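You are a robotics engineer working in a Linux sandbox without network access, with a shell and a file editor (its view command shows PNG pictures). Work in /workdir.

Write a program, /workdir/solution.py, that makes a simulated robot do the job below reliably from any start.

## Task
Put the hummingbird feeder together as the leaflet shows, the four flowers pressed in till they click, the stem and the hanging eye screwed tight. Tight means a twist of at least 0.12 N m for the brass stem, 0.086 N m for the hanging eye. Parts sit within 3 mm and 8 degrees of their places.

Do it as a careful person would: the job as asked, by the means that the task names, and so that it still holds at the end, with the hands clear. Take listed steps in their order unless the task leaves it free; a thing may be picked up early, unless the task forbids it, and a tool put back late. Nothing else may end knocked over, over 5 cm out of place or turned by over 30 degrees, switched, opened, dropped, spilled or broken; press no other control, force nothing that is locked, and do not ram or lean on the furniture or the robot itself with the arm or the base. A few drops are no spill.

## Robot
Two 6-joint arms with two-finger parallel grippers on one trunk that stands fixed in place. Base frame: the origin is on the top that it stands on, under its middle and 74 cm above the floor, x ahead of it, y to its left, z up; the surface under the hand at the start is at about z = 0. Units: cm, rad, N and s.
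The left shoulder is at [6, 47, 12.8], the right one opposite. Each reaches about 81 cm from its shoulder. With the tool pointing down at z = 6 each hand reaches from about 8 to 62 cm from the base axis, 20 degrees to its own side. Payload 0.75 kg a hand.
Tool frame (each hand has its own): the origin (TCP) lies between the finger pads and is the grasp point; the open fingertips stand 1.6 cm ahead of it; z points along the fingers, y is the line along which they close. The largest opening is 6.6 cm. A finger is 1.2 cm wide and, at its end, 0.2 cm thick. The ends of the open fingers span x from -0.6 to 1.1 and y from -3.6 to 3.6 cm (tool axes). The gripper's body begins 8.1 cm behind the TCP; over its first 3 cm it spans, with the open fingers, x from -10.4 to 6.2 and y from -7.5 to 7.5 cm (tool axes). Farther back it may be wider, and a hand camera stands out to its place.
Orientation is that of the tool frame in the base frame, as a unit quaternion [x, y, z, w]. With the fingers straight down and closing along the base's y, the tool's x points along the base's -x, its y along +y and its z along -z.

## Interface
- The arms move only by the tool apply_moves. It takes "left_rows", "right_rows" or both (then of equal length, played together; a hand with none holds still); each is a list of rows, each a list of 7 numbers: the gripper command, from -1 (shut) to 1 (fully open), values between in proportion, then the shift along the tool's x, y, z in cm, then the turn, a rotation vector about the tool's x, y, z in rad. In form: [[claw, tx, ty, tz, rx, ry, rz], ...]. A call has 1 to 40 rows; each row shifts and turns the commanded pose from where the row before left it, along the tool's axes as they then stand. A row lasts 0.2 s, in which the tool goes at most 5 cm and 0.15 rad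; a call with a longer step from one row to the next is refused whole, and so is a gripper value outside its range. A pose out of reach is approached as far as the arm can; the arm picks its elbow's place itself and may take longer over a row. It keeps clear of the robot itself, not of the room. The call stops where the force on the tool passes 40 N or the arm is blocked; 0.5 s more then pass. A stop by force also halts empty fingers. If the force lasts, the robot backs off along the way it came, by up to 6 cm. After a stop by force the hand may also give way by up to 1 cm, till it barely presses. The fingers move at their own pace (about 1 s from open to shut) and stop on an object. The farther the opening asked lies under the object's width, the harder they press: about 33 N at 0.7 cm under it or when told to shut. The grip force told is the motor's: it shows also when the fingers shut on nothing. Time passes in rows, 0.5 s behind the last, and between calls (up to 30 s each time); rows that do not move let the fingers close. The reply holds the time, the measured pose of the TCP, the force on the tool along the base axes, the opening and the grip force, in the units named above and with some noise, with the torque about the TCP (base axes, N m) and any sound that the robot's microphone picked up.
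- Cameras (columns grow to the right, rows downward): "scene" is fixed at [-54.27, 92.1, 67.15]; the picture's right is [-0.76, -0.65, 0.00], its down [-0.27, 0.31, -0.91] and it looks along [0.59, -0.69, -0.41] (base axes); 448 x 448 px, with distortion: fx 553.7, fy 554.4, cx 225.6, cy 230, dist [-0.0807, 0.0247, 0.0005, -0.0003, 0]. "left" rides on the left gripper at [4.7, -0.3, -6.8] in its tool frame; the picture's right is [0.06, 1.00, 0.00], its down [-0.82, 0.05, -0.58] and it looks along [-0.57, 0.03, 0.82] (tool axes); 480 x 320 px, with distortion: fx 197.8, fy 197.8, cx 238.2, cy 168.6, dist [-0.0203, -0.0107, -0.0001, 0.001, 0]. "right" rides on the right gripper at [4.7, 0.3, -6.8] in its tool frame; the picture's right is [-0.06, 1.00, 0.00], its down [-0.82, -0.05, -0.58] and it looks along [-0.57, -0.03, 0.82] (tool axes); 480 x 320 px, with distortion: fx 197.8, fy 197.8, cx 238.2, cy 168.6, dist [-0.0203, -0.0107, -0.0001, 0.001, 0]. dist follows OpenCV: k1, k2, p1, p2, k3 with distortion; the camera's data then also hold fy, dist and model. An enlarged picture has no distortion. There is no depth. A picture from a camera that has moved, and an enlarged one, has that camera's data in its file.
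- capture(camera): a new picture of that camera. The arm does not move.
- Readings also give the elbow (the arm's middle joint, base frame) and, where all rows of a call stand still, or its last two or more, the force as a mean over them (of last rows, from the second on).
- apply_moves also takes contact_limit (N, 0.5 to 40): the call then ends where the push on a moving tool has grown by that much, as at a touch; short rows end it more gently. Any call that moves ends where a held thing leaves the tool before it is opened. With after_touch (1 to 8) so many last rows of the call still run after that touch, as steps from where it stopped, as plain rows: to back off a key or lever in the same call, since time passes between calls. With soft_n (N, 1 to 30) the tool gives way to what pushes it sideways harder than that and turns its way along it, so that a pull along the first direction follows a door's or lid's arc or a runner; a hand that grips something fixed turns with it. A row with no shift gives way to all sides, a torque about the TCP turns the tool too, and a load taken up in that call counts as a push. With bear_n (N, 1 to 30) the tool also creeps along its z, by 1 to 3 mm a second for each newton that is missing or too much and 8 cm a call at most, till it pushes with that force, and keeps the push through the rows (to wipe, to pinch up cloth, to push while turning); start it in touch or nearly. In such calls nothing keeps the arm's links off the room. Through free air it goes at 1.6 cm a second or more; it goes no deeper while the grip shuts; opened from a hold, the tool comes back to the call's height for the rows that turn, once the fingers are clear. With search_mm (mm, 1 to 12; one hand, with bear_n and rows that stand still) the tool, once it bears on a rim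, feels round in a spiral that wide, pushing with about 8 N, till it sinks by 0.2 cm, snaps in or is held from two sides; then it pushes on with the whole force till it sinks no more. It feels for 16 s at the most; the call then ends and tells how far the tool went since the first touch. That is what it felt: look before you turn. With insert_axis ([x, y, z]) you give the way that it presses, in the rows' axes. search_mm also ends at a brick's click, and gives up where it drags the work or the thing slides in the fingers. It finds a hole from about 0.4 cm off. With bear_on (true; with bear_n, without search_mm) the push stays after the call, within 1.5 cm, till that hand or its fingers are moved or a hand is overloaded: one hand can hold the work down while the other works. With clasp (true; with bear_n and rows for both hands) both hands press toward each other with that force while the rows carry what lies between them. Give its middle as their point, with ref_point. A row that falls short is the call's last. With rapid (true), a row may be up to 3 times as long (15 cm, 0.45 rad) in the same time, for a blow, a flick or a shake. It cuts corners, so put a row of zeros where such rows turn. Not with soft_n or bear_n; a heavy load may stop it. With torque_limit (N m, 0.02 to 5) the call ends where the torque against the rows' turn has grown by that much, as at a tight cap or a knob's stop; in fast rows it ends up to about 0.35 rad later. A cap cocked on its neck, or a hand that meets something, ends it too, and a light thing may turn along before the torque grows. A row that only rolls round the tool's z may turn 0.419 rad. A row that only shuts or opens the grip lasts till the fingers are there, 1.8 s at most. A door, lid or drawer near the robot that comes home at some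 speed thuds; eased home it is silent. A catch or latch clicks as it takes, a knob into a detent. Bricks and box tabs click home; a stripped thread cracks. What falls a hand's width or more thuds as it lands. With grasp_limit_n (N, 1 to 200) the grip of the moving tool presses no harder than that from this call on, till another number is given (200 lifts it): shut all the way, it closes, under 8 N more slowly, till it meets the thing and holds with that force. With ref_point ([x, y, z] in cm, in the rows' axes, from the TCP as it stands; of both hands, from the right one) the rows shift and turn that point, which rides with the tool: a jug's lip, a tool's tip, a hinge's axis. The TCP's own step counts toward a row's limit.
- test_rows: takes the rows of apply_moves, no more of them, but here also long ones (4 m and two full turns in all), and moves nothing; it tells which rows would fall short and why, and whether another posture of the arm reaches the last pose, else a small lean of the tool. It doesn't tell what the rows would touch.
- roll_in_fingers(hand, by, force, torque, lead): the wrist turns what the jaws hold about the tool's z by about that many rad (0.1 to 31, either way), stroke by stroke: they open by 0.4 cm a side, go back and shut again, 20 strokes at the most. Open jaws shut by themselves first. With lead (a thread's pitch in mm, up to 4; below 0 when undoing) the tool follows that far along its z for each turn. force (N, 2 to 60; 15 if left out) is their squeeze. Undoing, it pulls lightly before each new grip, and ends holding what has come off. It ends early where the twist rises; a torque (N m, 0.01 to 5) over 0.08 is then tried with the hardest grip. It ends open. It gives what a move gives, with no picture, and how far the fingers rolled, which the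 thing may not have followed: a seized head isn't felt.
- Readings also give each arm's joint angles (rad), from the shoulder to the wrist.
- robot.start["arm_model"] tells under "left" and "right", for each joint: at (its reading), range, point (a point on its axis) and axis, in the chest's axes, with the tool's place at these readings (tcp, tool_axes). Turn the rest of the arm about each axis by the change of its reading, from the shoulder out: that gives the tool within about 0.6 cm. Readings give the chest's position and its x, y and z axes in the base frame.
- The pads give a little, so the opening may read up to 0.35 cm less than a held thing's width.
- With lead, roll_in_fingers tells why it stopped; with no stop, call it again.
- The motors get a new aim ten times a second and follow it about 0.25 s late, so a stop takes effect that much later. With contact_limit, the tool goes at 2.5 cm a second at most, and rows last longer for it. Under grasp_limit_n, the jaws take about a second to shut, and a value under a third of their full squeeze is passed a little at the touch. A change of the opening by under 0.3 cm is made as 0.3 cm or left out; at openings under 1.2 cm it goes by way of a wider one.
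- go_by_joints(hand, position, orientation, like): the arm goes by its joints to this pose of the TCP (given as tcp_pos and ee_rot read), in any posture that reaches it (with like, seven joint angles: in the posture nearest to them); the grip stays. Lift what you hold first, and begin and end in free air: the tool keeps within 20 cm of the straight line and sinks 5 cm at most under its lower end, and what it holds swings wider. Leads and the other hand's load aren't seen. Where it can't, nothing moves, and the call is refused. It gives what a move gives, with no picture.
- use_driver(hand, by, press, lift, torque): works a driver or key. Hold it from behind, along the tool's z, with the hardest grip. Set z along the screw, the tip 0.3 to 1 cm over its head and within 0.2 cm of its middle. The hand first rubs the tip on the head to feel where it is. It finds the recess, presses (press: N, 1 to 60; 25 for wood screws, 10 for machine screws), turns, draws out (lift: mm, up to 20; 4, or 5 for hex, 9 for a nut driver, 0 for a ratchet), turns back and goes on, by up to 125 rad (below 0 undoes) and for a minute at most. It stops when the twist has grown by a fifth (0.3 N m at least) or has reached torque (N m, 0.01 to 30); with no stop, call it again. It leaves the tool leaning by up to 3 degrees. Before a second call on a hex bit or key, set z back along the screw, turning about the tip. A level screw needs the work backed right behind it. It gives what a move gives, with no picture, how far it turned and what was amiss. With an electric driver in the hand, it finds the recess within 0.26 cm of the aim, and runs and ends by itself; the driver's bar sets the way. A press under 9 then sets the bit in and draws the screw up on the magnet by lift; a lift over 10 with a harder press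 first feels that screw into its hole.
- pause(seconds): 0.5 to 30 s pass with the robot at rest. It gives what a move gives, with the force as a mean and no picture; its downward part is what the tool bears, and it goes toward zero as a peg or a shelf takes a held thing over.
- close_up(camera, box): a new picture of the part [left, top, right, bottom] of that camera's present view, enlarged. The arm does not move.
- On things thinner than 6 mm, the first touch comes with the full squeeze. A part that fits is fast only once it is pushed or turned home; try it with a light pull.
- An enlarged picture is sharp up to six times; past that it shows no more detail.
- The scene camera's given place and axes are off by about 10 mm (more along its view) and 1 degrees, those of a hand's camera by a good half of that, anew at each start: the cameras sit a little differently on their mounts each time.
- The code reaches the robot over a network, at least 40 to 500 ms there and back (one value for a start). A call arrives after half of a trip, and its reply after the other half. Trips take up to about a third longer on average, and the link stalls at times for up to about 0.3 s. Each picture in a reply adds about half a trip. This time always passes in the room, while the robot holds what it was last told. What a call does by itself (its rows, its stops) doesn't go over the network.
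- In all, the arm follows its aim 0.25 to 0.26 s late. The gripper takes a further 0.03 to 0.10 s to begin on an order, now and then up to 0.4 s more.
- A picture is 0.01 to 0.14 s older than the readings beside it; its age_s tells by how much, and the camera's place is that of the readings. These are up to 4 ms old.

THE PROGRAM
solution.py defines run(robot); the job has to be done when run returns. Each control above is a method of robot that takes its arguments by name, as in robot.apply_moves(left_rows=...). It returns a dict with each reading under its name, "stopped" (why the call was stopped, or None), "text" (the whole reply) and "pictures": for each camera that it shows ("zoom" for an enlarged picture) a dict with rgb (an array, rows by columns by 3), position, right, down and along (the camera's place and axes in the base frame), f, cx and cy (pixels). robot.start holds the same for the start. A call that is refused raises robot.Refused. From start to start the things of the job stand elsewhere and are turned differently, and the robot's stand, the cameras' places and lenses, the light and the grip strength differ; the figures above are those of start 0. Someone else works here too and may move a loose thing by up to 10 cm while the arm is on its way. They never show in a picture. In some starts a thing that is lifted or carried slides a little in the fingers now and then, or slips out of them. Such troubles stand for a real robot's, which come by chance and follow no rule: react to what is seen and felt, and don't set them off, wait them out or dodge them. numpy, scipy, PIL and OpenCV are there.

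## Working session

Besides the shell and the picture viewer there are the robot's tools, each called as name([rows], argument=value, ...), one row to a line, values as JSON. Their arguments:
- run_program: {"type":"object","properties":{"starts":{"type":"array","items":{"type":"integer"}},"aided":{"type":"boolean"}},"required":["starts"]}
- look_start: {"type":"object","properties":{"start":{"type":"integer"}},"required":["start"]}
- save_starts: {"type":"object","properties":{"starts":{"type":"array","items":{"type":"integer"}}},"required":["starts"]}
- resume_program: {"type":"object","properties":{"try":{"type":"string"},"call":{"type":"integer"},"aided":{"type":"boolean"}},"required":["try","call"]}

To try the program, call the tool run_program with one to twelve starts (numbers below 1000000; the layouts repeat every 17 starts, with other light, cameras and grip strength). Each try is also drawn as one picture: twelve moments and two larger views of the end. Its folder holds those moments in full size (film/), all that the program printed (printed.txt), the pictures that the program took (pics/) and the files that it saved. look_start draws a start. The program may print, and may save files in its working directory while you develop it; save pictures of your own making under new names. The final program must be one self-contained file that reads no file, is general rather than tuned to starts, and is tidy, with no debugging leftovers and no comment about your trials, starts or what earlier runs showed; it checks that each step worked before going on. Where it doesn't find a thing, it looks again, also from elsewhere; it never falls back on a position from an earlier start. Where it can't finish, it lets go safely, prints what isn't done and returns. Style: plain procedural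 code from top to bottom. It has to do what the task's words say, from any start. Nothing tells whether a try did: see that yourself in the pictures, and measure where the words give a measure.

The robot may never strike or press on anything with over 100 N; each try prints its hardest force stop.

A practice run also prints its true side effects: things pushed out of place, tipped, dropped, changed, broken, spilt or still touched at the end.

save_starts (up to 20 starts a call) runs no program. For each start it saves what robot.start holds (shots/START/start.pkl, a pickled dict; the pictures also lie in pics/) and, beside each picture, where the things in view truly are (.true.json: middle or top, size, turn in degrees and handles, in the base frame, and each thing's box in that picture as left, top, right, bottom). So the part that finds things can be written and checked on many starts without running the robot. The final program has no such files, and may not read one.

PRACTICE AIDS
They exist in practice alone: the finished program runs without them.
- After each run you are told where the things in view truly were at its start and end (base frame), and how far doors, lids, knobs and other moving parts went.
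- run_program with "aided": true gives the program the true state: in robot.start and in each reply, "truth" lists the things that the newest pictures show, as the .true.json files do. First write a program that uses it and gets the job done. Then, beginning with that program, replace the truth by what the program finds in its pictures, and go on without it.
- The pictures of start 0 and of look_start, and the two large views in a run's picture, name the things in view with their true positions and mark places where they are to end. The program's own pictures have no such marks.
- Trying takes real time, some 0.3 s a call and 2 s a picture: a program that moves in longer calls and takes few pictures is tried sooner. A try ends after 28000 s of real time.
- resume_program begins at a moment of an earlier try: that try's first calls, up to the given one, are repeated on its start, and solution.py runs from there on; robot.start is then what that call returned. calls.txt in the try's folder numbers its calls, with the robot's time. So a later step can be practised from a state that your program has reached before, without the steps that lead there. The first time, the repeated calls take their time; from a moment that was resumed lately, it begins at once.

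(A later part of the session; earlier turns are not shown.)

```bash
cd /workdir && ls && wc -l src/* && cat build.sh ed.py && cat src/a_head* src/b_arm* src/c_pictures*
```

```text
__pycache__
build.sh
c1.py
c2.py
cal.pkl
cl.py
common.py
core.py
design.py
ed.py
errs.py
fit1.pkl
fit1.py
flowers.pkl
geterr.py
ident.py
lag.py
lay.py
lib0.py
m1.png
m2.png
m2.py
meas.py
mont.py
off.py
p1.py
p2.py
pics
q1.py
q2.py
q3.py
q4.py
q5.py
q6.py
runs
rv.py
shots
solution.py
src
start0
stock.pkl
tab.py
tips.py
tr.py
v1.py
v2.py
v3.py
v4.py
v5.py
x1.py
x10.py
x11.py
x12.py
x13.py
x14.py
x15.py
x16.py
x17.py
x2.py
x3.py
x4.py
x5.py
x6.py
x7.py
x8.py
x9.py
xb.sh
xlib.py
   81 src/a_head.py
  222 src/b_arm.py
  169 src/c_pictures.py
  106 src/d_shapes.py
   78 src/dev.py
  129 src/e_fitting.py
  136 src/f_calibration.py
  180 src/g_finding.py
  146 src/h_room.py
  220 src/i_handling.py
  306 src/j_assembly.py
   77 src/z_run.py
 1850 total
#!/bin/bash
# ./build.sh [extra.py]  -> dev build; ./build.sh final -> final build
cd /workdir
if [ "$1" = final ]; then cat src/[a-z]_*.py > solution.py; else cat src/[a-z]_*.py $1 src/dev.py > solution.py; fi
cat src/[a-z]_*.py > core.py
python3 -m py_compile solution.py
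def sub(f,a,b,n=1):
    f='/workdir/src/'+f if '/' not in f else f
    import glob; f=glob.glob(f+'*')[0]
    s=open(f).read(); assert s.count(a)>=1,(f,a); open(f,'w').write(s.replace(a,b) if n==0 else s.replace(a,b,n))
def cut(f,start,end):
    import glob; f=glob.glob('/workdir/src/'+f+'*')[0]
    s=open(f).read(); i=s.index(start); j=s.index(end,i+1) if end else len(s); t=s[i:j]; open(f,'w').write(s[:i]+s[j:]); return t
def put(f,name,text):
    """replace a whole top-level function"""
    import glob,re; f=glob.glob('/workdir/src/'+f+'*')[0]
    s=open(f).read(); i=s.index('def %s('%name); m=re.search(r'\n\n\n(?=\S)',s[i:]); j=i+m.start() if m else len(s.rstrip('\n'))
    open(f,'w').write(s[:i]+text.strip('\n')+s[j:])
"""Put the hummingbird feeder together: dish, cover, four flowers, stem, moat, eye.

Lengths are in cm. A pose is a pair (position, rotation matrix) in the base frame; a part's
frame has its origin in the middle of its foot and z along its axis.
"""
from collections import namedtuple
from functools import cache

import cv2
import numpy as np
from scipy.linalg import block_diag
from scipy.ndimage import distance_transform_edt, map_coordinates
from scipy.optimize import least_squares
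from scipy.spatial import KDTree
from scipy.spatial.transform import Rotation

HANDS = ("left", "right")
OTHER = {"left": "right", "right": "left"}
SIDE = {"left": 1.0, "right": -1.0}
UP = np.array([0.0, 0.0, 1.0])
state = {}


class Trouble(Exception):
    """A step did not work."""


def unit(v):
    return v / np.linalg.norm(v, axis=-1, keepdims=True)


def turn(vector):
    """Rotation matrix (or matrices) of a rotation vector."""
    return Rotation.from_rotvec(vector).as_matrix()


def about(axis, angle):
    return turn(np.multiply.outer(angle, np.eye(3)[axis]))


def turn_between(rot_a, rot_b):
    """Rotation vector, in the base frame, that takes rot_a to rot_b."""
    return Rotation.from_matrix(rot_b @ rot_a.T).as_rotvec()


def compose(a, b):
    return a[0] + a[1] @ b[0], a[1] @ b[1]


def inverse(a):
    return -a[1].T @ a[0], a[1].T


def placed(points, pose):
    return points @ pose[1].T + pose[0]


def heading(yaw):
    return about(2, yaw)[..., 0]


def bearing(way):
    return np.arctan2(way[..., 1], way[..., 0])


def wrapped(angle):
    return (angle + np.pi) % (2 * np.pi) - np.pi


def shifted(pose, by):
    return pose[0] + by, pose[1]


def pointing_down(yaw, lean=(0.0, 0.0)):
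    """Tool rotation with the camera facing `yaw` and the fingers leaning toward `lean` (rad)."""
    return turn([lean[1], -lean[0], 0.0]) @ tilted(yaw, 0.0)


def tilted(yaw, tilt):
    """Tool rotation (or many) with the camera facing `yaw` and the fingers leaning that way by `tilt`."""
    return about(2, yaw) @ about(1, np.pi - tilt)


# ---------------------------------------------------------------- arms

UPPER_ARM, UPPER_ARM_BEND, FOREARM, WRIST_TO_TCP = 30.594, 0.1974, 30.0, 19.97
JOINT_LOW = np.array([-3.0, -1.75, 0.15, -2.0, 0.3, -2.95])
JOINT_HIGH = np.array([3.0, 1.18, 3.0, 2.0, 2.16, 2.95])
FULL_OPENING = 6.6
SHOULDER_SAG = 0.0008  # rad for each cm of reach
SHOULDER_GIVE = 0.001  # rad for each N
JOG = np.array([0.008, 0, -0.014, -0.02, 0.022, 0.02])  # frees the joints and hardly moves the TCP


def forward(hand, q):
    """TCP position, tool rotation and elbow position at joint angles q (one set or many)."""
    waist = about(2, q[..., 0])
    elbow = state["shoulder"][hand] + UPPER_ARM * (waist @ about(1, q[..., 1] + UPPER_ARM_BEND))[..., 2]
    forearm = waist @ about(1, q[..., 1] + q[..., 2])
    rot = forearm @ about(2, q[..., 3]) @ about(1, q[..., 4]) @ about(2, q[..., 5])
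    return elbow + FOREARM * forearm[..., 2] + WRIST_TO_TCP * rot[..., 2], rot, elbow


def joints_for(hand, pos, rot):
    """Joint readings that truly put the tool at this pose (or these poses); nan if out of reach."""
    wrist = pos - WRIST_TO_TCP * rot[..., 2] - state["shoulder"][hand]
    span = np.linalg.norm(wrist, axis=-1)
    waist = np.arctan2(wrist[..., 1], wrist[..., 0])
    slope = np.arccos(wrist[..., 2] / span)
    reach = np.clip(span, 1.0, UPPER_ARM + FOREARM - 1e-6)
    upper = slope - np.arccos((reach ** 2 + UPPER_ARM ** 2 - FOREARM ** 2) / (2 * reach * UPPER_ARM))
    lower = slope + np.arccos((reach ** 2 + FOREARM ** 2 - UPPER_ARM ** 2) / (2 * reach * FOREARM))
    m = np.swapaxes(about(2, waist) @ about(1, lower), -1, -2) @ rot
    q = np.stack([waist, upper - UPPER_ARM_BEND, lower - upper + UPPER_ARM_BEND,
                  np.arctan2(m[..., 1, 2], m[..., 0, 2]), np.arccos(np.clip(m[..., 2, 2], -1, 1)),
                  np.arctan2(m[..., 2, 1], -m[..., 2, 0])], axis=-1)
    return np.where((span > reach)[..., None], np.nan, q - state["errors"][hand][:6])


def joints(hand):
    """Joint readings, signed so that both arms count alike."""
    flip = -SIDE[hand]
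    return np.delete(state["reading"][hand + "_joint angles"], 2) * [flip, 1, 1, flip, 1, flip]


def aimed_joints(hand):
    return joints_for(hand, *state["aim"][hand]) + state["errors"][hand][:6]


def read_pose(hand):
    return np.array(state["reading"][hand + "_tcp_pos"], float), forward(hand, joints(hand))[1]


def corrected(hand, q, tcp):
    """Where the tool truly is: the reading, corrected by the calibrated joint offsets."""
    pos, rot, _ = forward(hand, q + state["errors"][hand][:6])
    return pos + tcp - forward(hand, q)[0], rot


def tool_pose(hand):
    return corrected(hand, joints(hand), read_pose(hand)[0])


def opening(hand):
    return state["reading"][hand + "_grip_width"]


def reach_of(hand, pos):
    return np.linalg.norm((pos - state["shoulder"][hand])[..., :2], axis=-1)


def push(hand):
    """Downward push in N as the shoulder feels it; the other joints' friction drops out."""
    reading, pos = state["reading"], read_pose(hand)[0]
    torque = np.cross(pos - state["shoulder"][hand], reading[hand + "_wrist_force"])
    torque += 100 * np.array(reading[hand + "_moment"])
    return -torque @ about(2, joints(hand)[0])[:, 1] / reach_of(hand, pos)


def play(hand, aims, rest=1, **options):
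    """Command the tool through a list of poses; returns why it was stopped, if it was."""
    rows, (pos, rot) = [], state["aim"][hand]
    claw = 2 * state["claw"][hand] / FULL_OPENING - 1
    for next_pos, next_rot in aims:
        rows.append([claw, *(rot.T @ (next_pos - pos)), *(rot.T @ turn_between(rot, next_rot))])
        pos, rot = next_pos, next_rot
    rows += [[claw, 0, 0, 0, 0, 0, 0]] * rest
    state["aim"][hand] = pos, rot
    for first in range(0, len(rows), 40):
        batch = np.array(rows[first:first + 40], float).tolist()
        reply = state["reading"] = state["robot"].apply_moves(**{hand + "_rows": batch}, **options)
        state["heard"] += [line for line in reply["text"].splitlines() if line.startswith("heard")]
        if reply["stopped"]:
            state["aim"] = {each: read_pose(each) for each in HANDS}
            return reply["stopped"]
    return None


def between(start, end, step, swing=0.12):
    """Evenly spaced poses on the straight way from one pose to another."""
    shift, spin = end[0] - start[0], turn_between(start[1], end[1])
    count = int(np.ceil(max(np.linalg.norm(shift) / step, np.linalg.norm(spin) / swing, 1e-6)))
    return [(start[0] + shift * i / count, turn(spin * i / count) @ start[1]) for i in range(1, count + 1)]


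def drive(hand, route, rest=1, **options):
    """Command the arm through a list of joint angles."""
    if np.isnan(route).any():
        raise Trouble("a pose is out of the %s arm's reach" % hand)
    aims = [state["aim"][hand]]
    for pose in zip(*forward(hand, np.array(route))[:2]):
        aims += between(aims[-1], pose, 4.0, 0.145)
    stopped = play(hand, aims[1:], rest, **options)
    if stopped:
        raise Trouble("the %s arm was stopped: %s" % (hand, stopped))


def with_lag(hand, route, lag):
    """Commands for a route: the joints trail them, and the shoulder much more so when it lifts."""
    lag = np.tile(lag, (len(route), 1))
    lifting = np.diff(route[:, 1], prepend=joints(hand)[1]) < 0
    sag = -SHOULDER_SAG * reach_of(hand, forward(hand, route)[0])
    lag[:, 1] = np.where(lifting, np.minimum(lag[:, 1], sag), np.maximum(lag[:, 1], -0.006))
    return route + lag


def straight(hand, start, goal, step=1.5):
    """Joint angles along the straight way between two true poses."""
    return joints_for(hand, *map(np.array, zip(*between(start, goal, step))))


def go(hand, goal, step=1.5):
    drive(hand, with_lag(hand, straight(hand, tool_pose(hand), goal, step), aimed_joints(hand) - joints(hand)))


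def raised(hand, pose, by):
    """The pose that the shoulder alone lifts this one to."""
    q = joints_for(hand, *pose) + state["errors"][hand][:6]
    q[1] -= by / reach_of(hand, pose[0])
    return forward(hand, q)[:2]


def landing(hand, point, height):
    """The pose that the shoulder alone takes the tool to, for a point of it to be at this height."""
    pos, rot = tool_pose(hand)
    shoulder, waist = state["shoulder"][hand], about(2, joints(hand)[0] + state["errors"][hand][0])
    outward, _, up = (pos + rot @ point - shoulder) @ waist
    swing = turn(waist[:, 1] * (np.arctan2(up, outward) - np.arcsin((height - shoulder[2]) / np.hypot(up, outward))))
    return shoulder + swing @ (pos - shoulder), swing @ rot


def settle(hand, goal, point, within=0.07):
    """Set all joints but the shoulder so that a point of the tool will land on its goal. The joints stick,
    so each try jogs them loose and lets them arrive from the same side."""
    target = goal[0] + goal[1] @ point
    for attempt in range(14):
        pos, rot = landing(hand, point, target[2])
        off = joints_for(hand, *goal) - joints_for(hand, pos, rot)
        off[1] = 0
        if np.linalg.norm(pos + rot @ point - target) < within * (1 + attempt / 10) and abs(off).max() < 0.02:
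            return
        if attempt:
            state["trail"][hand] += off / min(attempt, 2)
        aim = joints(hand) + off + state["trail"][hand]
        aim[1] = aimed_joints(hand)[1]
        drive(hand, [aim + JOG, aim + JOG, aim])


def sink(hand, point, height, limit, step=0.15):
    """Lower a point of the tool by the shoulder alone, which keeps it from straying.
    False if the hand bears with limit N before it is at that height."""
    for _ in range(50):
        pos, rot = tool_pose(hand)
        gap = (pos + rot @ point)[2] - height
        if gap < 0.07 or push(hand) >= limit:
            break
        aim = aimed_joints(hand)
        aim[1] = max(aim[1], joints(hand)[1] - 0.008) + min(step, max(0.7 * gap, 0.1)) / reach_of(hand, pos)
        drive(hand, [aim])
    return gap < 0.07


def set_claw(hand, width, **options):
    state["claw"][hand] = float(np.clip(width, 0, FULL_OPENING))
    play(hand, [], **options)


def roll(hand, angle, point, step=0.4, **options):
    """Roll the wrist about a point of the tool; returns why it was stopped, if it was."""
    pos, rot = state["aim"][hand]
    rots = rot @ about(2, np.linspace(0, angle, int(abs(angle) / step) + 2)[1:])
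    stopped = play(hand, [(pos, r) for r in rots], ref_point=list(map(float, point)), **options)
    if not stopped:
        state["aim"][hand] = pos + (rot - rots[-1]) @ point, rots[-1]
    return stopped


def bear(hand, force):
    """Set the shoulder to push down with about this many N; its friction holds it between -5 and 4."""
    aim = aimed_joints(hand)
    aim[1] += np.clip(force - push(hand), -25, 15) * SHOULDER_GIVE
    drive(hand, [aim], rest=0)


def sweep(hand, q_from, q_to):
    """Joint angles along an arc round the shoulder, with height and reach changing evenly."""
    ends = forward(hand, np.array([q_from, q_to]) + state["errors"][hand][:6])[0] - state["shoulder"][hand]
    angle, reach = np.arctan2(ends[:, 1], ends[:, 0]), np.hypot(ends[:, 0], ends[:, 1])
    length = np.linalg.norm([np.ptp(angle) * reach.max(), np.ptp(reach), np.ptp(ends[:, 2])])
    change = q_to - q_from
    swing = abs(change[[0, 3, 5]]).sum() + abs(change[[1, 2, 4]].sum())
    count = int(max(length / 2.0, swing / 0.09)) + 2
    share = (1 - np.cos(np.linspace(0, np.pi, count + 1))) / 2
    plain = q_from + np.outer(share, change)
    rot = forward(hand, plain + state["errors"][hand][:6])[1]
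    angle, reach, height = (np.interp(share, [0, 1], v) for v in (angle, reach, ends[:, 2]))
    pos = np.column_stack([reach * np.cos(angle), reach * np.sin(angle), height]) + state["shoulder"][hand]
    route = joints_for(hand, pos, rot)[1:]
    return route if ((route > JOINT_LOW - 0.05) & (route < JOINT_HIGH + 0.05)).all() else plain[1:]


def follow(hand, route):
    drive(hand, with_lag(hand, route, np.zeros(6)), rest=2)


# ---------------------------------------------------------------- pictures

def make_view(hand, picture):
    """A picture without distortion, with its colour maps and the arm's posture."""
    rgb = picture["rgb"]
    lens = np.array([[picture["f"], 0, picture["cx"]], [0, picture.get("fy", picture["f"]), picture["cy"]], [0, 0, 1]])
    if "dist" in picture:
        maps = cv2.initUndistortRectifyMap(lens, np.array(picture["dist"], float), None, lens, rgb.shape[1::-1], cv2.CV_32F)
        rgb = cv2.remap(rgb, *maps, cv2.INTER_CUBIC, borderMode=cv2.BORDER_REPLICATE)
    axes = np.column_stack([picture["right"], picture["down"], picture["along"]])
    return {"hand": hand, "q": joints(hand), "lens": lens, "opening": opening(hand), "zoom": max(1.0, lens[0, 0] / 210),
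            "rgb": cv2.GaussianBlur(rgb.astype(np.float32), (0, 0), 0.6), "tcp": read_pose(hand)[0],
            "read": (np.array(picture["position"], float), Rotation.from_matrix(axes).as_matrix())}


def capture(hand):
    return make_view(hand, state["robot"].capture(camera=hand)["pictures"][hand])


def look(hand, points):
    """An enlargement of where these points show, unless they fill the picture anyway, and the whole picture."""
    view = capture(hand)
    pixels, size = project(view, points), np.array(view["rgb"].shape[1::-1])
    half = size * max((np.ptp(pixels, axis=0) / size).max() * 0.6, 0.13)
    if half[0] > 0.36 * size[0]:
        return [view]
    middle = np.clip((pixels.min(axis=0) + pixels.max(axis=0)) / 2, half, size - half)
    box = [int(edge) for edge in (*(middle - half), *(middle + half))]
    return [make_view(hand, state["robot"].close_up(camera=hand, box=box)["pictures"]["zoom"]), view]


def hiding(view, clouds):
    """The view with what lies behind these clouds of points left out."""
    mask = np.zeros(view["rgb"].shape[:2], np.uint8)
    for cloud in clouds:
        pixels = project(view, cloud)
        if (pixels > -999).all():
            cv2.fillConvexPoly(mask, cv2.convexHull(pixels.round().astype(np.int32)), 1)
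    return dict(view, covered=cv2.dilate(mask, np.ones((7, 7))) > 0)


def true_cameras(hand, q, pos, rot, errors):
    """Camera poses as read (one or many), corrected by joint offsets and the mount's error."""
    read_pos, read_rot, _ = forward(hand, q)
    true_pos, true_rot, _ = forward(hand, q + errors[:6])
    back = np.swapaxes(read_rot, -1, -2)
    offset = back @ (pos - read_pos)[..., None] + errors[6:9, None]
    return true_pos + (true_rot @ offset)[..., 0], true_rot @ turn(errors[9:]) @ back @ rot


def camera(view):
    if "camera" not in view:
        view["camera"] = true_cameras(view["hand"], view["q"], *view["read"], state["errors"][view["hand"]])
    return view["camera"]


def tool_at(view):
    return corrected(view["hand"], view["q"], view["tcp"])


def project(view, points, pose=None):
    """Pixels of base-frame points; far outside the picture for points behind the camera."""
    pos, rot = pose or camera(view)
    image = (points - pos) @ rot @ view["lens"].T
    return np.where(image[..., 2:] > 1, image[..., :2] / np.maximum(image[..., 2:], 1), -9999.0)


def at_height(view, pixels, z):
    """Where the rays through these pixels meet a level plane."""
    pos, rot = camera(view)
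    rays = np.concatenate([pixels, np.ones_like(pixels[..., :1])], axis=-1) @ np.linalg.inv(view["lens"]).T @ rot.T
    return pos + rays * (z - pos[2]) / np.minimum(rays[..., 2:], -0.05)


def sample(image, pixels, outside=np.nan):
    return map_coordinates(image, np.moveaxis(pixels, -1, 0)[::-1], order=1, cval=outside, output=np.float32)


def tints(rgb):
    """Log ratios red/green and green/blue, and log brightness."""
    red, green, blue = np.moveaxis(np.log(rgb + 8), -1, 0)
    return red - green, green - blue, np.maximum(red, green)


def learn_wood(hand, views):
    """Note how this camera renders the table top; all colours are judged against it."""
    warm, gold, light = np.concatenate([np.reshape(tints(v["rgb"]), (3, -1))[:, ::7] for v in views], axis=1)
    wood = (warm > 0.08) & (warm < 0.45) & (gold > 0.2) & (gold < 0.8) & (light > 4.4)
    state["wood"][hand] = np.median([warm[wood], gold[wood], light[wood]], axis=1)


def surfaces(warm, gold, light):
    """Maps that are above zero where tints, taken against the wood's, show each kind of surface."""
    return {"yellow": np.minimum(gold - 0.3, warm + 0.4),
            "brass": np.minimum(gold - 0.15, warm + 0.4),
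            "green": np.minimum(-0.42 - warm, gold + 0.45),
            "red": np.minimum(warm - 0.7 * gold - 0.24, light + 1.5),
            "pale": np.min([-0.15 - gold, light + 0.9, 0.15 - warm], axis=0),
            "wood": np.min([0.25 - gold, gold + 0.15, 0.22 - warm, warm + 0.3, light + 1.0], axis=0)}


def against_wood(view):
    return np.array(tints(view["rgb"])) - state["wood"][view["hand"]][:, None, None]


def colours(view):
    if "colours" not in view:
        view["colours"] = surfaces(*against_wood(view))
    return view["colours"]


def finger_mask(view):
    """True where the fingers, at their present opening, cover the picture."""
    if "fingers" not in view:
        pos, rot = tool_at(view)
        mask = np.zeros(view["rgb"].shape[:2], np.uint8)
        for finger in finger_points(view["opening"]):
            points = pos + finger[finger[:, 2] > -6.5] @ rot.T
            cam_pos, cam_rot = camera(view)
            pixels = project(view, points[(points - cam_pos) @ cam_rot[:, 2] > 1.2])
            cv2.fillConvexPoly(mask, cv2.convexHull(pixels.round().astype(np.int32)), 1)
        grow = 2 * int(view["lens"][0, 0] / 100) + 1
        view["fingers"] = cv2.dilate(mask, np.ones((grow, grow))) > 0
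    return view["fingers"]


def in_sight(view, points, pixels):
    """Which points lie in the picture and are hidden neither by the fingers nor by what they hold."""
    pos, rot = tool_at(view)
    local = (points - pos) @ rot
    mask = finger_mask(view)
    inside = np.all((pixels > 3) & (pixels < np.subtract(mask.shape[::-1], 4)), axis=1)
    x, y = np.where(inside, pixels.T, 0).astype(int)
    between = (abs(local[:, 1]) < view["opening"] / 2 - 0.05) & (local[:, 2] < 1.5)
    return inside & (between | ~mask[y, x]) & ~view.get("covered", np.zeros_like(mask))[y, x]


def finger_points(width):
    """Points on the outline of each finger, in the tool frame."""
    points = []
    for z in (1.55, 0.6, -0.5, -1.7, -3.0, -4.2, -6.0, -7.5):
        half, thick = min(0.5 + 0.42 * (1.55 - z), 2.85), min(0.22 + 0.38 * (1.55 - z), 2.3)
        points += [(0.3 + x, width / 2 + y, z) for x in (-half, 0, half) for y in (0, thick)]
    return np.array(points), np.array(points) * [1, -1, 1]


def blobs(view, score, z):
    """Whole patches where score is above zero: middle pixel, area at height z, fill, share of wood round them."""
    fine = cv2.resize(score, None, fx=3, fy=3, interpolation=cv2.INTER_LINEAR) > 0
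    hidden, wood = finger_mask(view).astype(np.float32), colours(view)["wood"]
    pos, rot = camera(view)
    found = []
    for outline in cv2.findContours(fine.astype(np.uint8), cv2.RETR_EXTERNAL, cv2.CHAIN_APPROX_SIMPLE)[0]:
        hull = cv2.convexHull(outline)
        moments = cv2.moments(hull)
        if moments["m00"] < 90:
            continue
        middle = (np.array([moments["m10"], moments["m01"]]) / moments["m00"] + 0.5) / 3 - 0.5
        rim = (hull[:, 0] + 0.5) / 3 - 0.5
        ray = at_height(view, middle, z) - pos
        if sample(hidden, rim + 2 * unit(rim - middle), 1).max() > 0 or ray[2] > -0.45 * np.linalg.norm(ray):
            continue
        depth = ray @ rot[:, 2]
        found.append({"pixel": middle, "fill": cv2.contourArea(outline) / moments["m00"],
                      "area": moments["m00"] / 9 * (depth / view["lens"][0, 0]) ** 2 * depth / np.linalg.norm(ray),
                      "on wood": np.mean(sample(wood, rim + 4 * unit(rim - middle), 0) > 0)})
    return found
```

```bash
cd /workdir && cat src/d_shapes* src/e_fitting*
```

```text
# ---------------------------------------------------------------- shapes

# Cross sections (radius, height) of the parts, which are round but for the details in part_edges.
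SECTIONS = {
    "dish": [[(0, 0.25), (0.9, 0.25), (0.9, 4.4), (0.7, 4.7), (0.3, 4.7), (0.3, 5.9), (0, 5.9)]],
    "cover": [[(0.98, 0.9), (2, 0.9), (2, 0), (7.6, 0), (7.6, 0.9), (7.4, 1.1), (1.72, 1.1), (1.72, 2.7), (0.98, 2.7)],
              [(9.15, 0), (9.55, 0), (9.55, 0.5), (9.15, 0.5)]],
    "flower": [[(0, 0), (0.32, 0), (0.45, 0.88), (0.83, 0.95), (1.17, 1.45), (1.27, 2.15), (1.15, 2.15),
                (0.6, 1.52), (0.5, 2.0), (0.19, 2.1), (0.19, 1.2), (0, 1.2)]],
    "stem": [[(0.3, 0), (1.35, 0), (1.35, 1.4), (0.7, 1.4), (0.7, 8.5), (0.3, 8.5), (0.3, 11.4), (0, 11.4), (0, 1), (0.3, 1)]],
    "moat": [[(0.35, 0), (2.5, 0), (2.7, 2), (2.4, 2), (2.3, 0.3), (0.8, 0.3), (0.8, 2), (0.35, 2)]],
    "eye": [[(0.3, 0), (0.95, 0), (0.95, 1.6), (0, 1.6), (0, 0.9), (0.3, 0.9)]]}
DISH_WALL = [(6.4, 0.25), (6.7, 0), (7.0, 2.7), (6.8, 2.7)]  # clear, so it hides nothing
PETALS = (1.45, 0.174, 2.2)  # mean radius, its swing and the height of the flower's rim
RING = (1.17, 0.23, 2.9)  # the eye's ring: radius, the wire's radius and the height of its middle
PORT_RADIUS, PORTS = 0.5, 4.7 * about(2, np.arange(4) * np.pi / 2)[:, :, 0] + 1.1 * UP
LENGTH = {"dish": 5.9, "cover": 2.7, "flower": 2.2, "stem": 11.4, "moat": 2.0, "eye": 4.3}
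RADIUS = {"dish": 7.0, "cover": 9.6, "flower": 1.5, "stem": 1.35, "moat": 2.7, "eye": 1.4}
COLOUR = {"dish": "pale", "cover": "red", "flower": "yellow", "stem": "brass", "moat": "green", "eye": "brass"}
SYMMETRY = {"cover": 4, "flower": 5, "eye": 2}
CELL = 0.05


def circle(radius, height, count=None):
    angle = np.linspace(0, 2 * np.pi, count or int(14 + 22 * np.sqrt(radius)), endpoint=False)
    return np.column_stack([radius * np.cos(angle), radius * np.sin(angle), np.full_like(angle, height)])


def crease(points):
    """Edge rows (point, direction, radius, slope, side) of a sharp closed edge."""
    along = unit(np.roll(points, -1, axis=0) - np.roll(points, 1, axis=0))
    return np.column_stack([points, along, np.tile([0, 0, 1], (len(points), 1))])


def flanks(points, along, radius, slope):
    """Edge rows of both outlines of a round surface whose axis runs through these points."""
    rows = np.column_stack([points, np.broadcast_to(along, points.shape), radius + 0 * points[:, 0], slope + 0 * points[:, 0]])
    return np.vstack([np.column_stack([rows, np.full(len(rows), side)]) for side in (-1, 1)])


def petals():
    points = circle(1, 0, 60)
    return points * (PETALS[0] + PETALS[1] * np.cos(5 * np.arctan2(points[:, 1:2], points[:, :1]))) + PETALS[2] * UP


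def ring():
    return circle(RING[0], 0, 40)[:, [0, 2, 1]] + RING[2] * UP


def spokes():
    ways = heading(np.pi / 4 + np.arange(4) * np.pi / 2)
    return [flanks(np.outer(np.arange(7.8, 9, 0.2), way) + 0.25 * UP, way, 0.27, 0) for way in ways]


def part_edges(kind):
    rows = []
    for section in map(np.array, SECTIONS[kind] + [DISH_WALL] * (kind == "dish")):
        sides = np.roll(section, -1, axis=0) - section
        bends = np.sum(unit(sides) * unit(np.roll(sides, 1, axis=0)), axis=1)
        for (radius, z), (out, up), bend in zip(section, sides, bends):
            if radius > 0 and bend < 0.75 and not (kind == "flower" and z > 2.1):
                rows.append(crease(circle(radius, z)))
            if radius > 0 and up > 0.25:
                share = np.linspace(0, 1, int(3 + 5 * up ** 0.7))[1:-1]
                rows.append(flanks(np.outer(z + up * share, UP), UP, radius + out * share, -out / up))
    if kind == "cover":
        rows += spokes() + [crease(circle(PORT_RADIUS, 0) + port) for port in PORTS]
    if kind == "flower":
        rows.append(crease(petals()))
    if kind == "eye":
        rows.append(flanks(ring(), crease(ring())[:, 3:6], RING[1], 0))
    return np.vstack(rows)


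@cache
def skin(kind):
    """Points all over a part's surface."""
    step, points = max(LENGTH[kind], 2 * RADIUS[kind]) / 40, []
    for section in map(np.array, SECTIONS[kind] + [DISH_WALL + [(0, 0)]] * (kind == "dish")):
        for start, end in zip(section, np.roll(section, -1, axis=0)):
            for radius, z in np.linspace(start, end, int(np.linalg.norm(end - start) / step) + 1, endpoint=False):
                points.append(circle(radius, z, int(6.3 * radius / step) + 1))
    if kind == "flower":
        points += [petals() * [share, share, 1] for share in (0.9, 0.95, 1)]
    if kind == "eye":
        points += [ring() + RING[1] * way for way in np.vstack([np.eye(3), -np.eye(3)])]
    return np.vstack(points)


@cache
def shape(*stack):
    """Edges and cross-section map of parts (kind, height) that share an axis."""
    edges, solid = [], np.zeros((int(20 / CELL), int(10 / CELL)), np.uint8)
    for kind, z in stack:
        rows = part_edges(kind) + z * np.eye(9)[2]
        edges.append(rows[rows[:, 2] > 3] if kind == "dish" and len(stack) > 1 else rows)
        for section in SECTIONS[kind]:
            cv2.fillPoly(solid, [np.round(np.add(section, [0, z + 0.5]) / CELL).astype(np.int32)], 1)
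    return {"stack": stack, "edges": np.vstack(edges), "solid": cv2.erode(solid, np.ones((3, 3))) > 0,
            "middle": UP * (stack[0][1] + LENGTH[stack[0][0]] / 2)}


def single(kind):
    return shape((kind, 0))


# ---------------------------------------------------------------- fitting shapes to pictures

def outline(model, pose, view, anywhere=False):
    """The edge points of a shape that the camera sees: points, normals of their sight planes, pixels,
    normals in the picture, pixels per cm along these, and which rows of the shape they are."""
    cam_pos, cam_rot = camera(view)
    lens = (cam_pos - pose[0]) @ pose[1]
    points, axis, (radius, slope, side) = model["edges"][:, :3], model["edges"][:, 3:6], model["edges"].T[6:, :, None]
    along = np.sum((points - lens) * axis, axis=1, keepdims=True)
    across = points - lens - along * axis
    cos = -(slope * along + radius) / np.linalg.norm(across, axis=1, keepdims=True)
    out = cos * unit(across) + side * np.sqrt(np.maximum(1 - cos ** 2, 1e-6)) * np.cross(axis, unit(across))
    points, normals = points + radius * out, unit(out + slope * axis) @ pose[1].T
    sight = points + np.geomspace(0.1, 14, 26)[:, None, None] * unit(lens - points)
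    cells = np.stack([np.hypot(sight[..., 0], sight[..., 1]), sight[..., 2] + 0.5], axis=-1) / CELL
    cells = np.clip(cells + 0.5, 0, np.subtract(model["solid"].shape[::-1], 1)).astype(int)
    points = points @ pose[1].T + pose[0]
    pixels = project(view, points)
    rows = np.flatnonzero(~model["solid"][cells[..., 1], cells[..., 0]].any(axis=0) & (abs(cos[:, 0]) < 0.97)
                          & (pixels[:, 0] > -999 if anywhere else in_sight(view, points, pixels)))
    flat = normals[rows] @ cam_rot[:, :2]
    scale = view["lens"][0, 0] / np.linalg.norm(flat, axis=1) / ((points[rows] - cam_pos) @ cam_rot[:, 2])
    return points[rows], normals[rows], pixels[rows], unit(flat), scale, rows


def middle_of(model, pose):
    return pose[0] + pose[1] @ model["middle"]


def nearest_edges(view, pixels, normals, reach):
    """Offsets along the normals to the best edge within about reach pixels, and how clear each is (0 to 1)."""
    step = max(0.5, reach / 10, 0.3 * view["zoom"])
    offsets = step * np.arange(-int(2 * reach / step) - 3, int(2 * reach / step) + 4)
    strips = (pixels[:, None] + offsets[:, None] * normals[:, None])
    beside = 0.7 * view["zoom"] * normals[:, None, ::-1] * [1, -1]
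    colour = sum(cv2.remap(view["rgb"], np.float32(strips + k * beside), None, cv2.INTER_LINEAR,
                           borderMode=cv2.BORDER_REPLICATE) for k in (-1, 0, 1)) / 3
    change = np.linalg.norm(colour[:, 2:] - colour[:, :-2], axis=2) * view["zoom"] / step
    change /= np.sqrt(np.linalg.norm(colour[:, 1:-1], axis=2) + 40)
    before, here, after = change[:, :-2], change[:, 1:-1], change[:, 2:]
    peaks = offsets[2:-2] + step * (after - before) / np.maximum(4 * here - 2 * before - 2 * after, 1e-6)
    clear = np.where((here > before) & (here >= after), here ** 2 / (here ** 2 + 1), 0)
    best = np.arange(len(pixels)), np.argmax(clear * np.exp(-0.5 * (peaks / reach) ** 2), axis=1)
    return np.where(clear[best] > 0, peaks[best], 0), clear[best]


def fit(model, pose, views, shift, twist, axes=np.eye(3)):
    """The pose that lays a shape's edges on those of the pictures, and the share of its edges that are found.
    shift and twist say how far off the given pose may be, along and about the axes."""
    expected, middle = pose, middle_of(model, pose)
    stiffness = block_diag(*(axes / np.square(give) @ axes.T for give in (shift, twist)))
    for reach in np.geomspace(3.0, 0.7, 9):
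        centre = middle_of(model, pose)
        matrix = stiffness.copy()
        pull = -stiffness @ np.concatenate([centre - middle, turn_between(expected[1], pose[1])])
        found = []
        for view in views:
            points, normals, pixels, flat, scale, _ = outline(model, pose, view)
            if len(points) > 5:
                noise = view["zoom"] ** 0.7
                off, clear = nearest_edges(view, pixels, flat, reach * noise)
                weight = clear / (1 + (off / (0.7 * reach * noise)) ** 2) ** 2
                slopes = np.column_stack([normals, np.cross(points - centre, normals)]) * scale[:, None]
                matrix += slopes.T * weight @ slopes / (1.5 * noise) ** 2
                pull += slopes.T * weight @ off / (1.5 * noise) ** 2
                found += list(clear * np.exp(-0.5 * (off / noise) ** 2))
        change = np.linalg.solve(matrix, pull)
        rot = turn(change[3:]) @ pose[1]
        pose = centre + change[:3] - rot @ model["middle"], rot
    return pose, sum(found) / (len(found) + 10)


def clues(view, colour, step):
    """A coarse map, in cells of step pixels, of the edges' direction (doubled), the colour's match and what is in sight."""
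    small = [cv2.resize(np.float32(image), None, fx=1 / step, fy=1 / step, interpolation=cv2.INTER_AREA)
             for image in (view["rgb"], colours(view)[colour], finger_mask(view) | view.get("covered", False))]
    level = np.sqrt(np.linalg.norm(small[0], axis=2, keepdims=True) + 40)
    slope = (cv2.Sobel(small[0], -1, 1, 0) + 1j * cv2.Sobel(small[0], -1, 0, 1)) / level / 4
    doubled = (slope ** 2).sum(axis=2) / ((abs(slope) ** 2).sum(axis=2) + 2)
    field = np.dstack([doubled.real, doubled.imag, np.tanh(small[1] / 0.1), np.ones_like(small[1])]) * (small[2] < 0.3)[..., None]
    return np.pad(cv2.GaussianBlur(np.float32(field), (0, 0), 0.6), ((1, 1), (1, 1), (0, 0)))


def search(model, poses, view, within, level=UP):
    """Slide each pose, by up to within cm across the level, to where it suits the picture best.
    Returns (score, pose), the best first."""
    kind, height = model["stack"][0]
    cam_pos, cam_rot = camera(view)
    per_cm = view["lens"][0, 0] / max((middle_of(model, poses[0]) - cam_pos) @ cam_rot[:, 2], 3)
    step = max(1.0, per_cm * max(0.07 * np.sqrt(RADIUS[kind]), within / 20))
    field = clues(view, COLOUR[kind], step)
    span = int(within * per_cm / step)
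    offsets = np.argwhere(np.hypot(*np.ogrid[-span:span + 1, -span:span + 1]) <= span) - span

    def under(cells):
        x, y = np.moveaxis(np.clip(cells + offsets[:, None] + 1, 0, np.subtract(field.shape[1::-1], 1)), -1, 0)
        return field[y, x]

    found = []
    for pose in poses:
        pixels, flat = outline(model, pose, view, anywhere=True)[2:4]
        some = slice(None, None, len(pixels) // 200 + 1)
        doubled, edges = (flat[some] @ [1, 1j]) ** 2, under(((pixels[some] + 0.5) // step).astype(int))
        score = (edges[..., 0] @ doubled.real + edges[..., 1] @ doubled.imag) / (edges[..., 3].sum(axis=1) + 0.15 * len(doubled) + 1)
        cells = (project(view, (skin(kind) + height * UP) @ pose[1].T + pose[0]) + 0.5) // step
        cells = np.unique(cells @ [1, 1j])
        area = under(np.column_stack([cells.real, cells.imag]).astype(int)[::len(cells) // 150 + 1])
        score += 0.4 * area[..., 2].sum(axis=1) / (area[..., 3].sum(axis=1) + 0.15 * area.shape[1])
        middle = middle_of(model, pose)
        ray = cam_rot @ np.linalg.solve(view["lens"], np.append(project(view, middle) + step * offsets[score.argmax()], 1))
        found.append((score.max(), shifted(pose, cam_pos + ray * ((middle - cam_pos) @ level) / (ray @ level) - middle)))
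    return sorted(found, key=lambda each: -each[0])


def locate(model, poses, views, within, shift, twist, axes=np.eye(3)):
    """The best fit near any of these poses, and the share of its edges that are found."""
    found = search(model, poses, views[0], within, axes[:, 2])
    if within > 1:
        found = search(model, [pose for _, pose in found[:6]], views[0], within / 3, axes[:, 2])
    fits = [fit(model, pose, views, shift, twist, axes) for _, pose in found[:3]]
    return max(fits, key=lambda each: each[1])


def spun(pose, kind, step):
    """A pose with all the turns about the part's axis that look different."""
    span = 2 * np.pi / SYMMETRY[kind] if kind in SYMMETRY else step
    return [(pose[0], pose[1] @ about(2, angle)) for angle in np.arange(0, span - 1e-6, step)]
```

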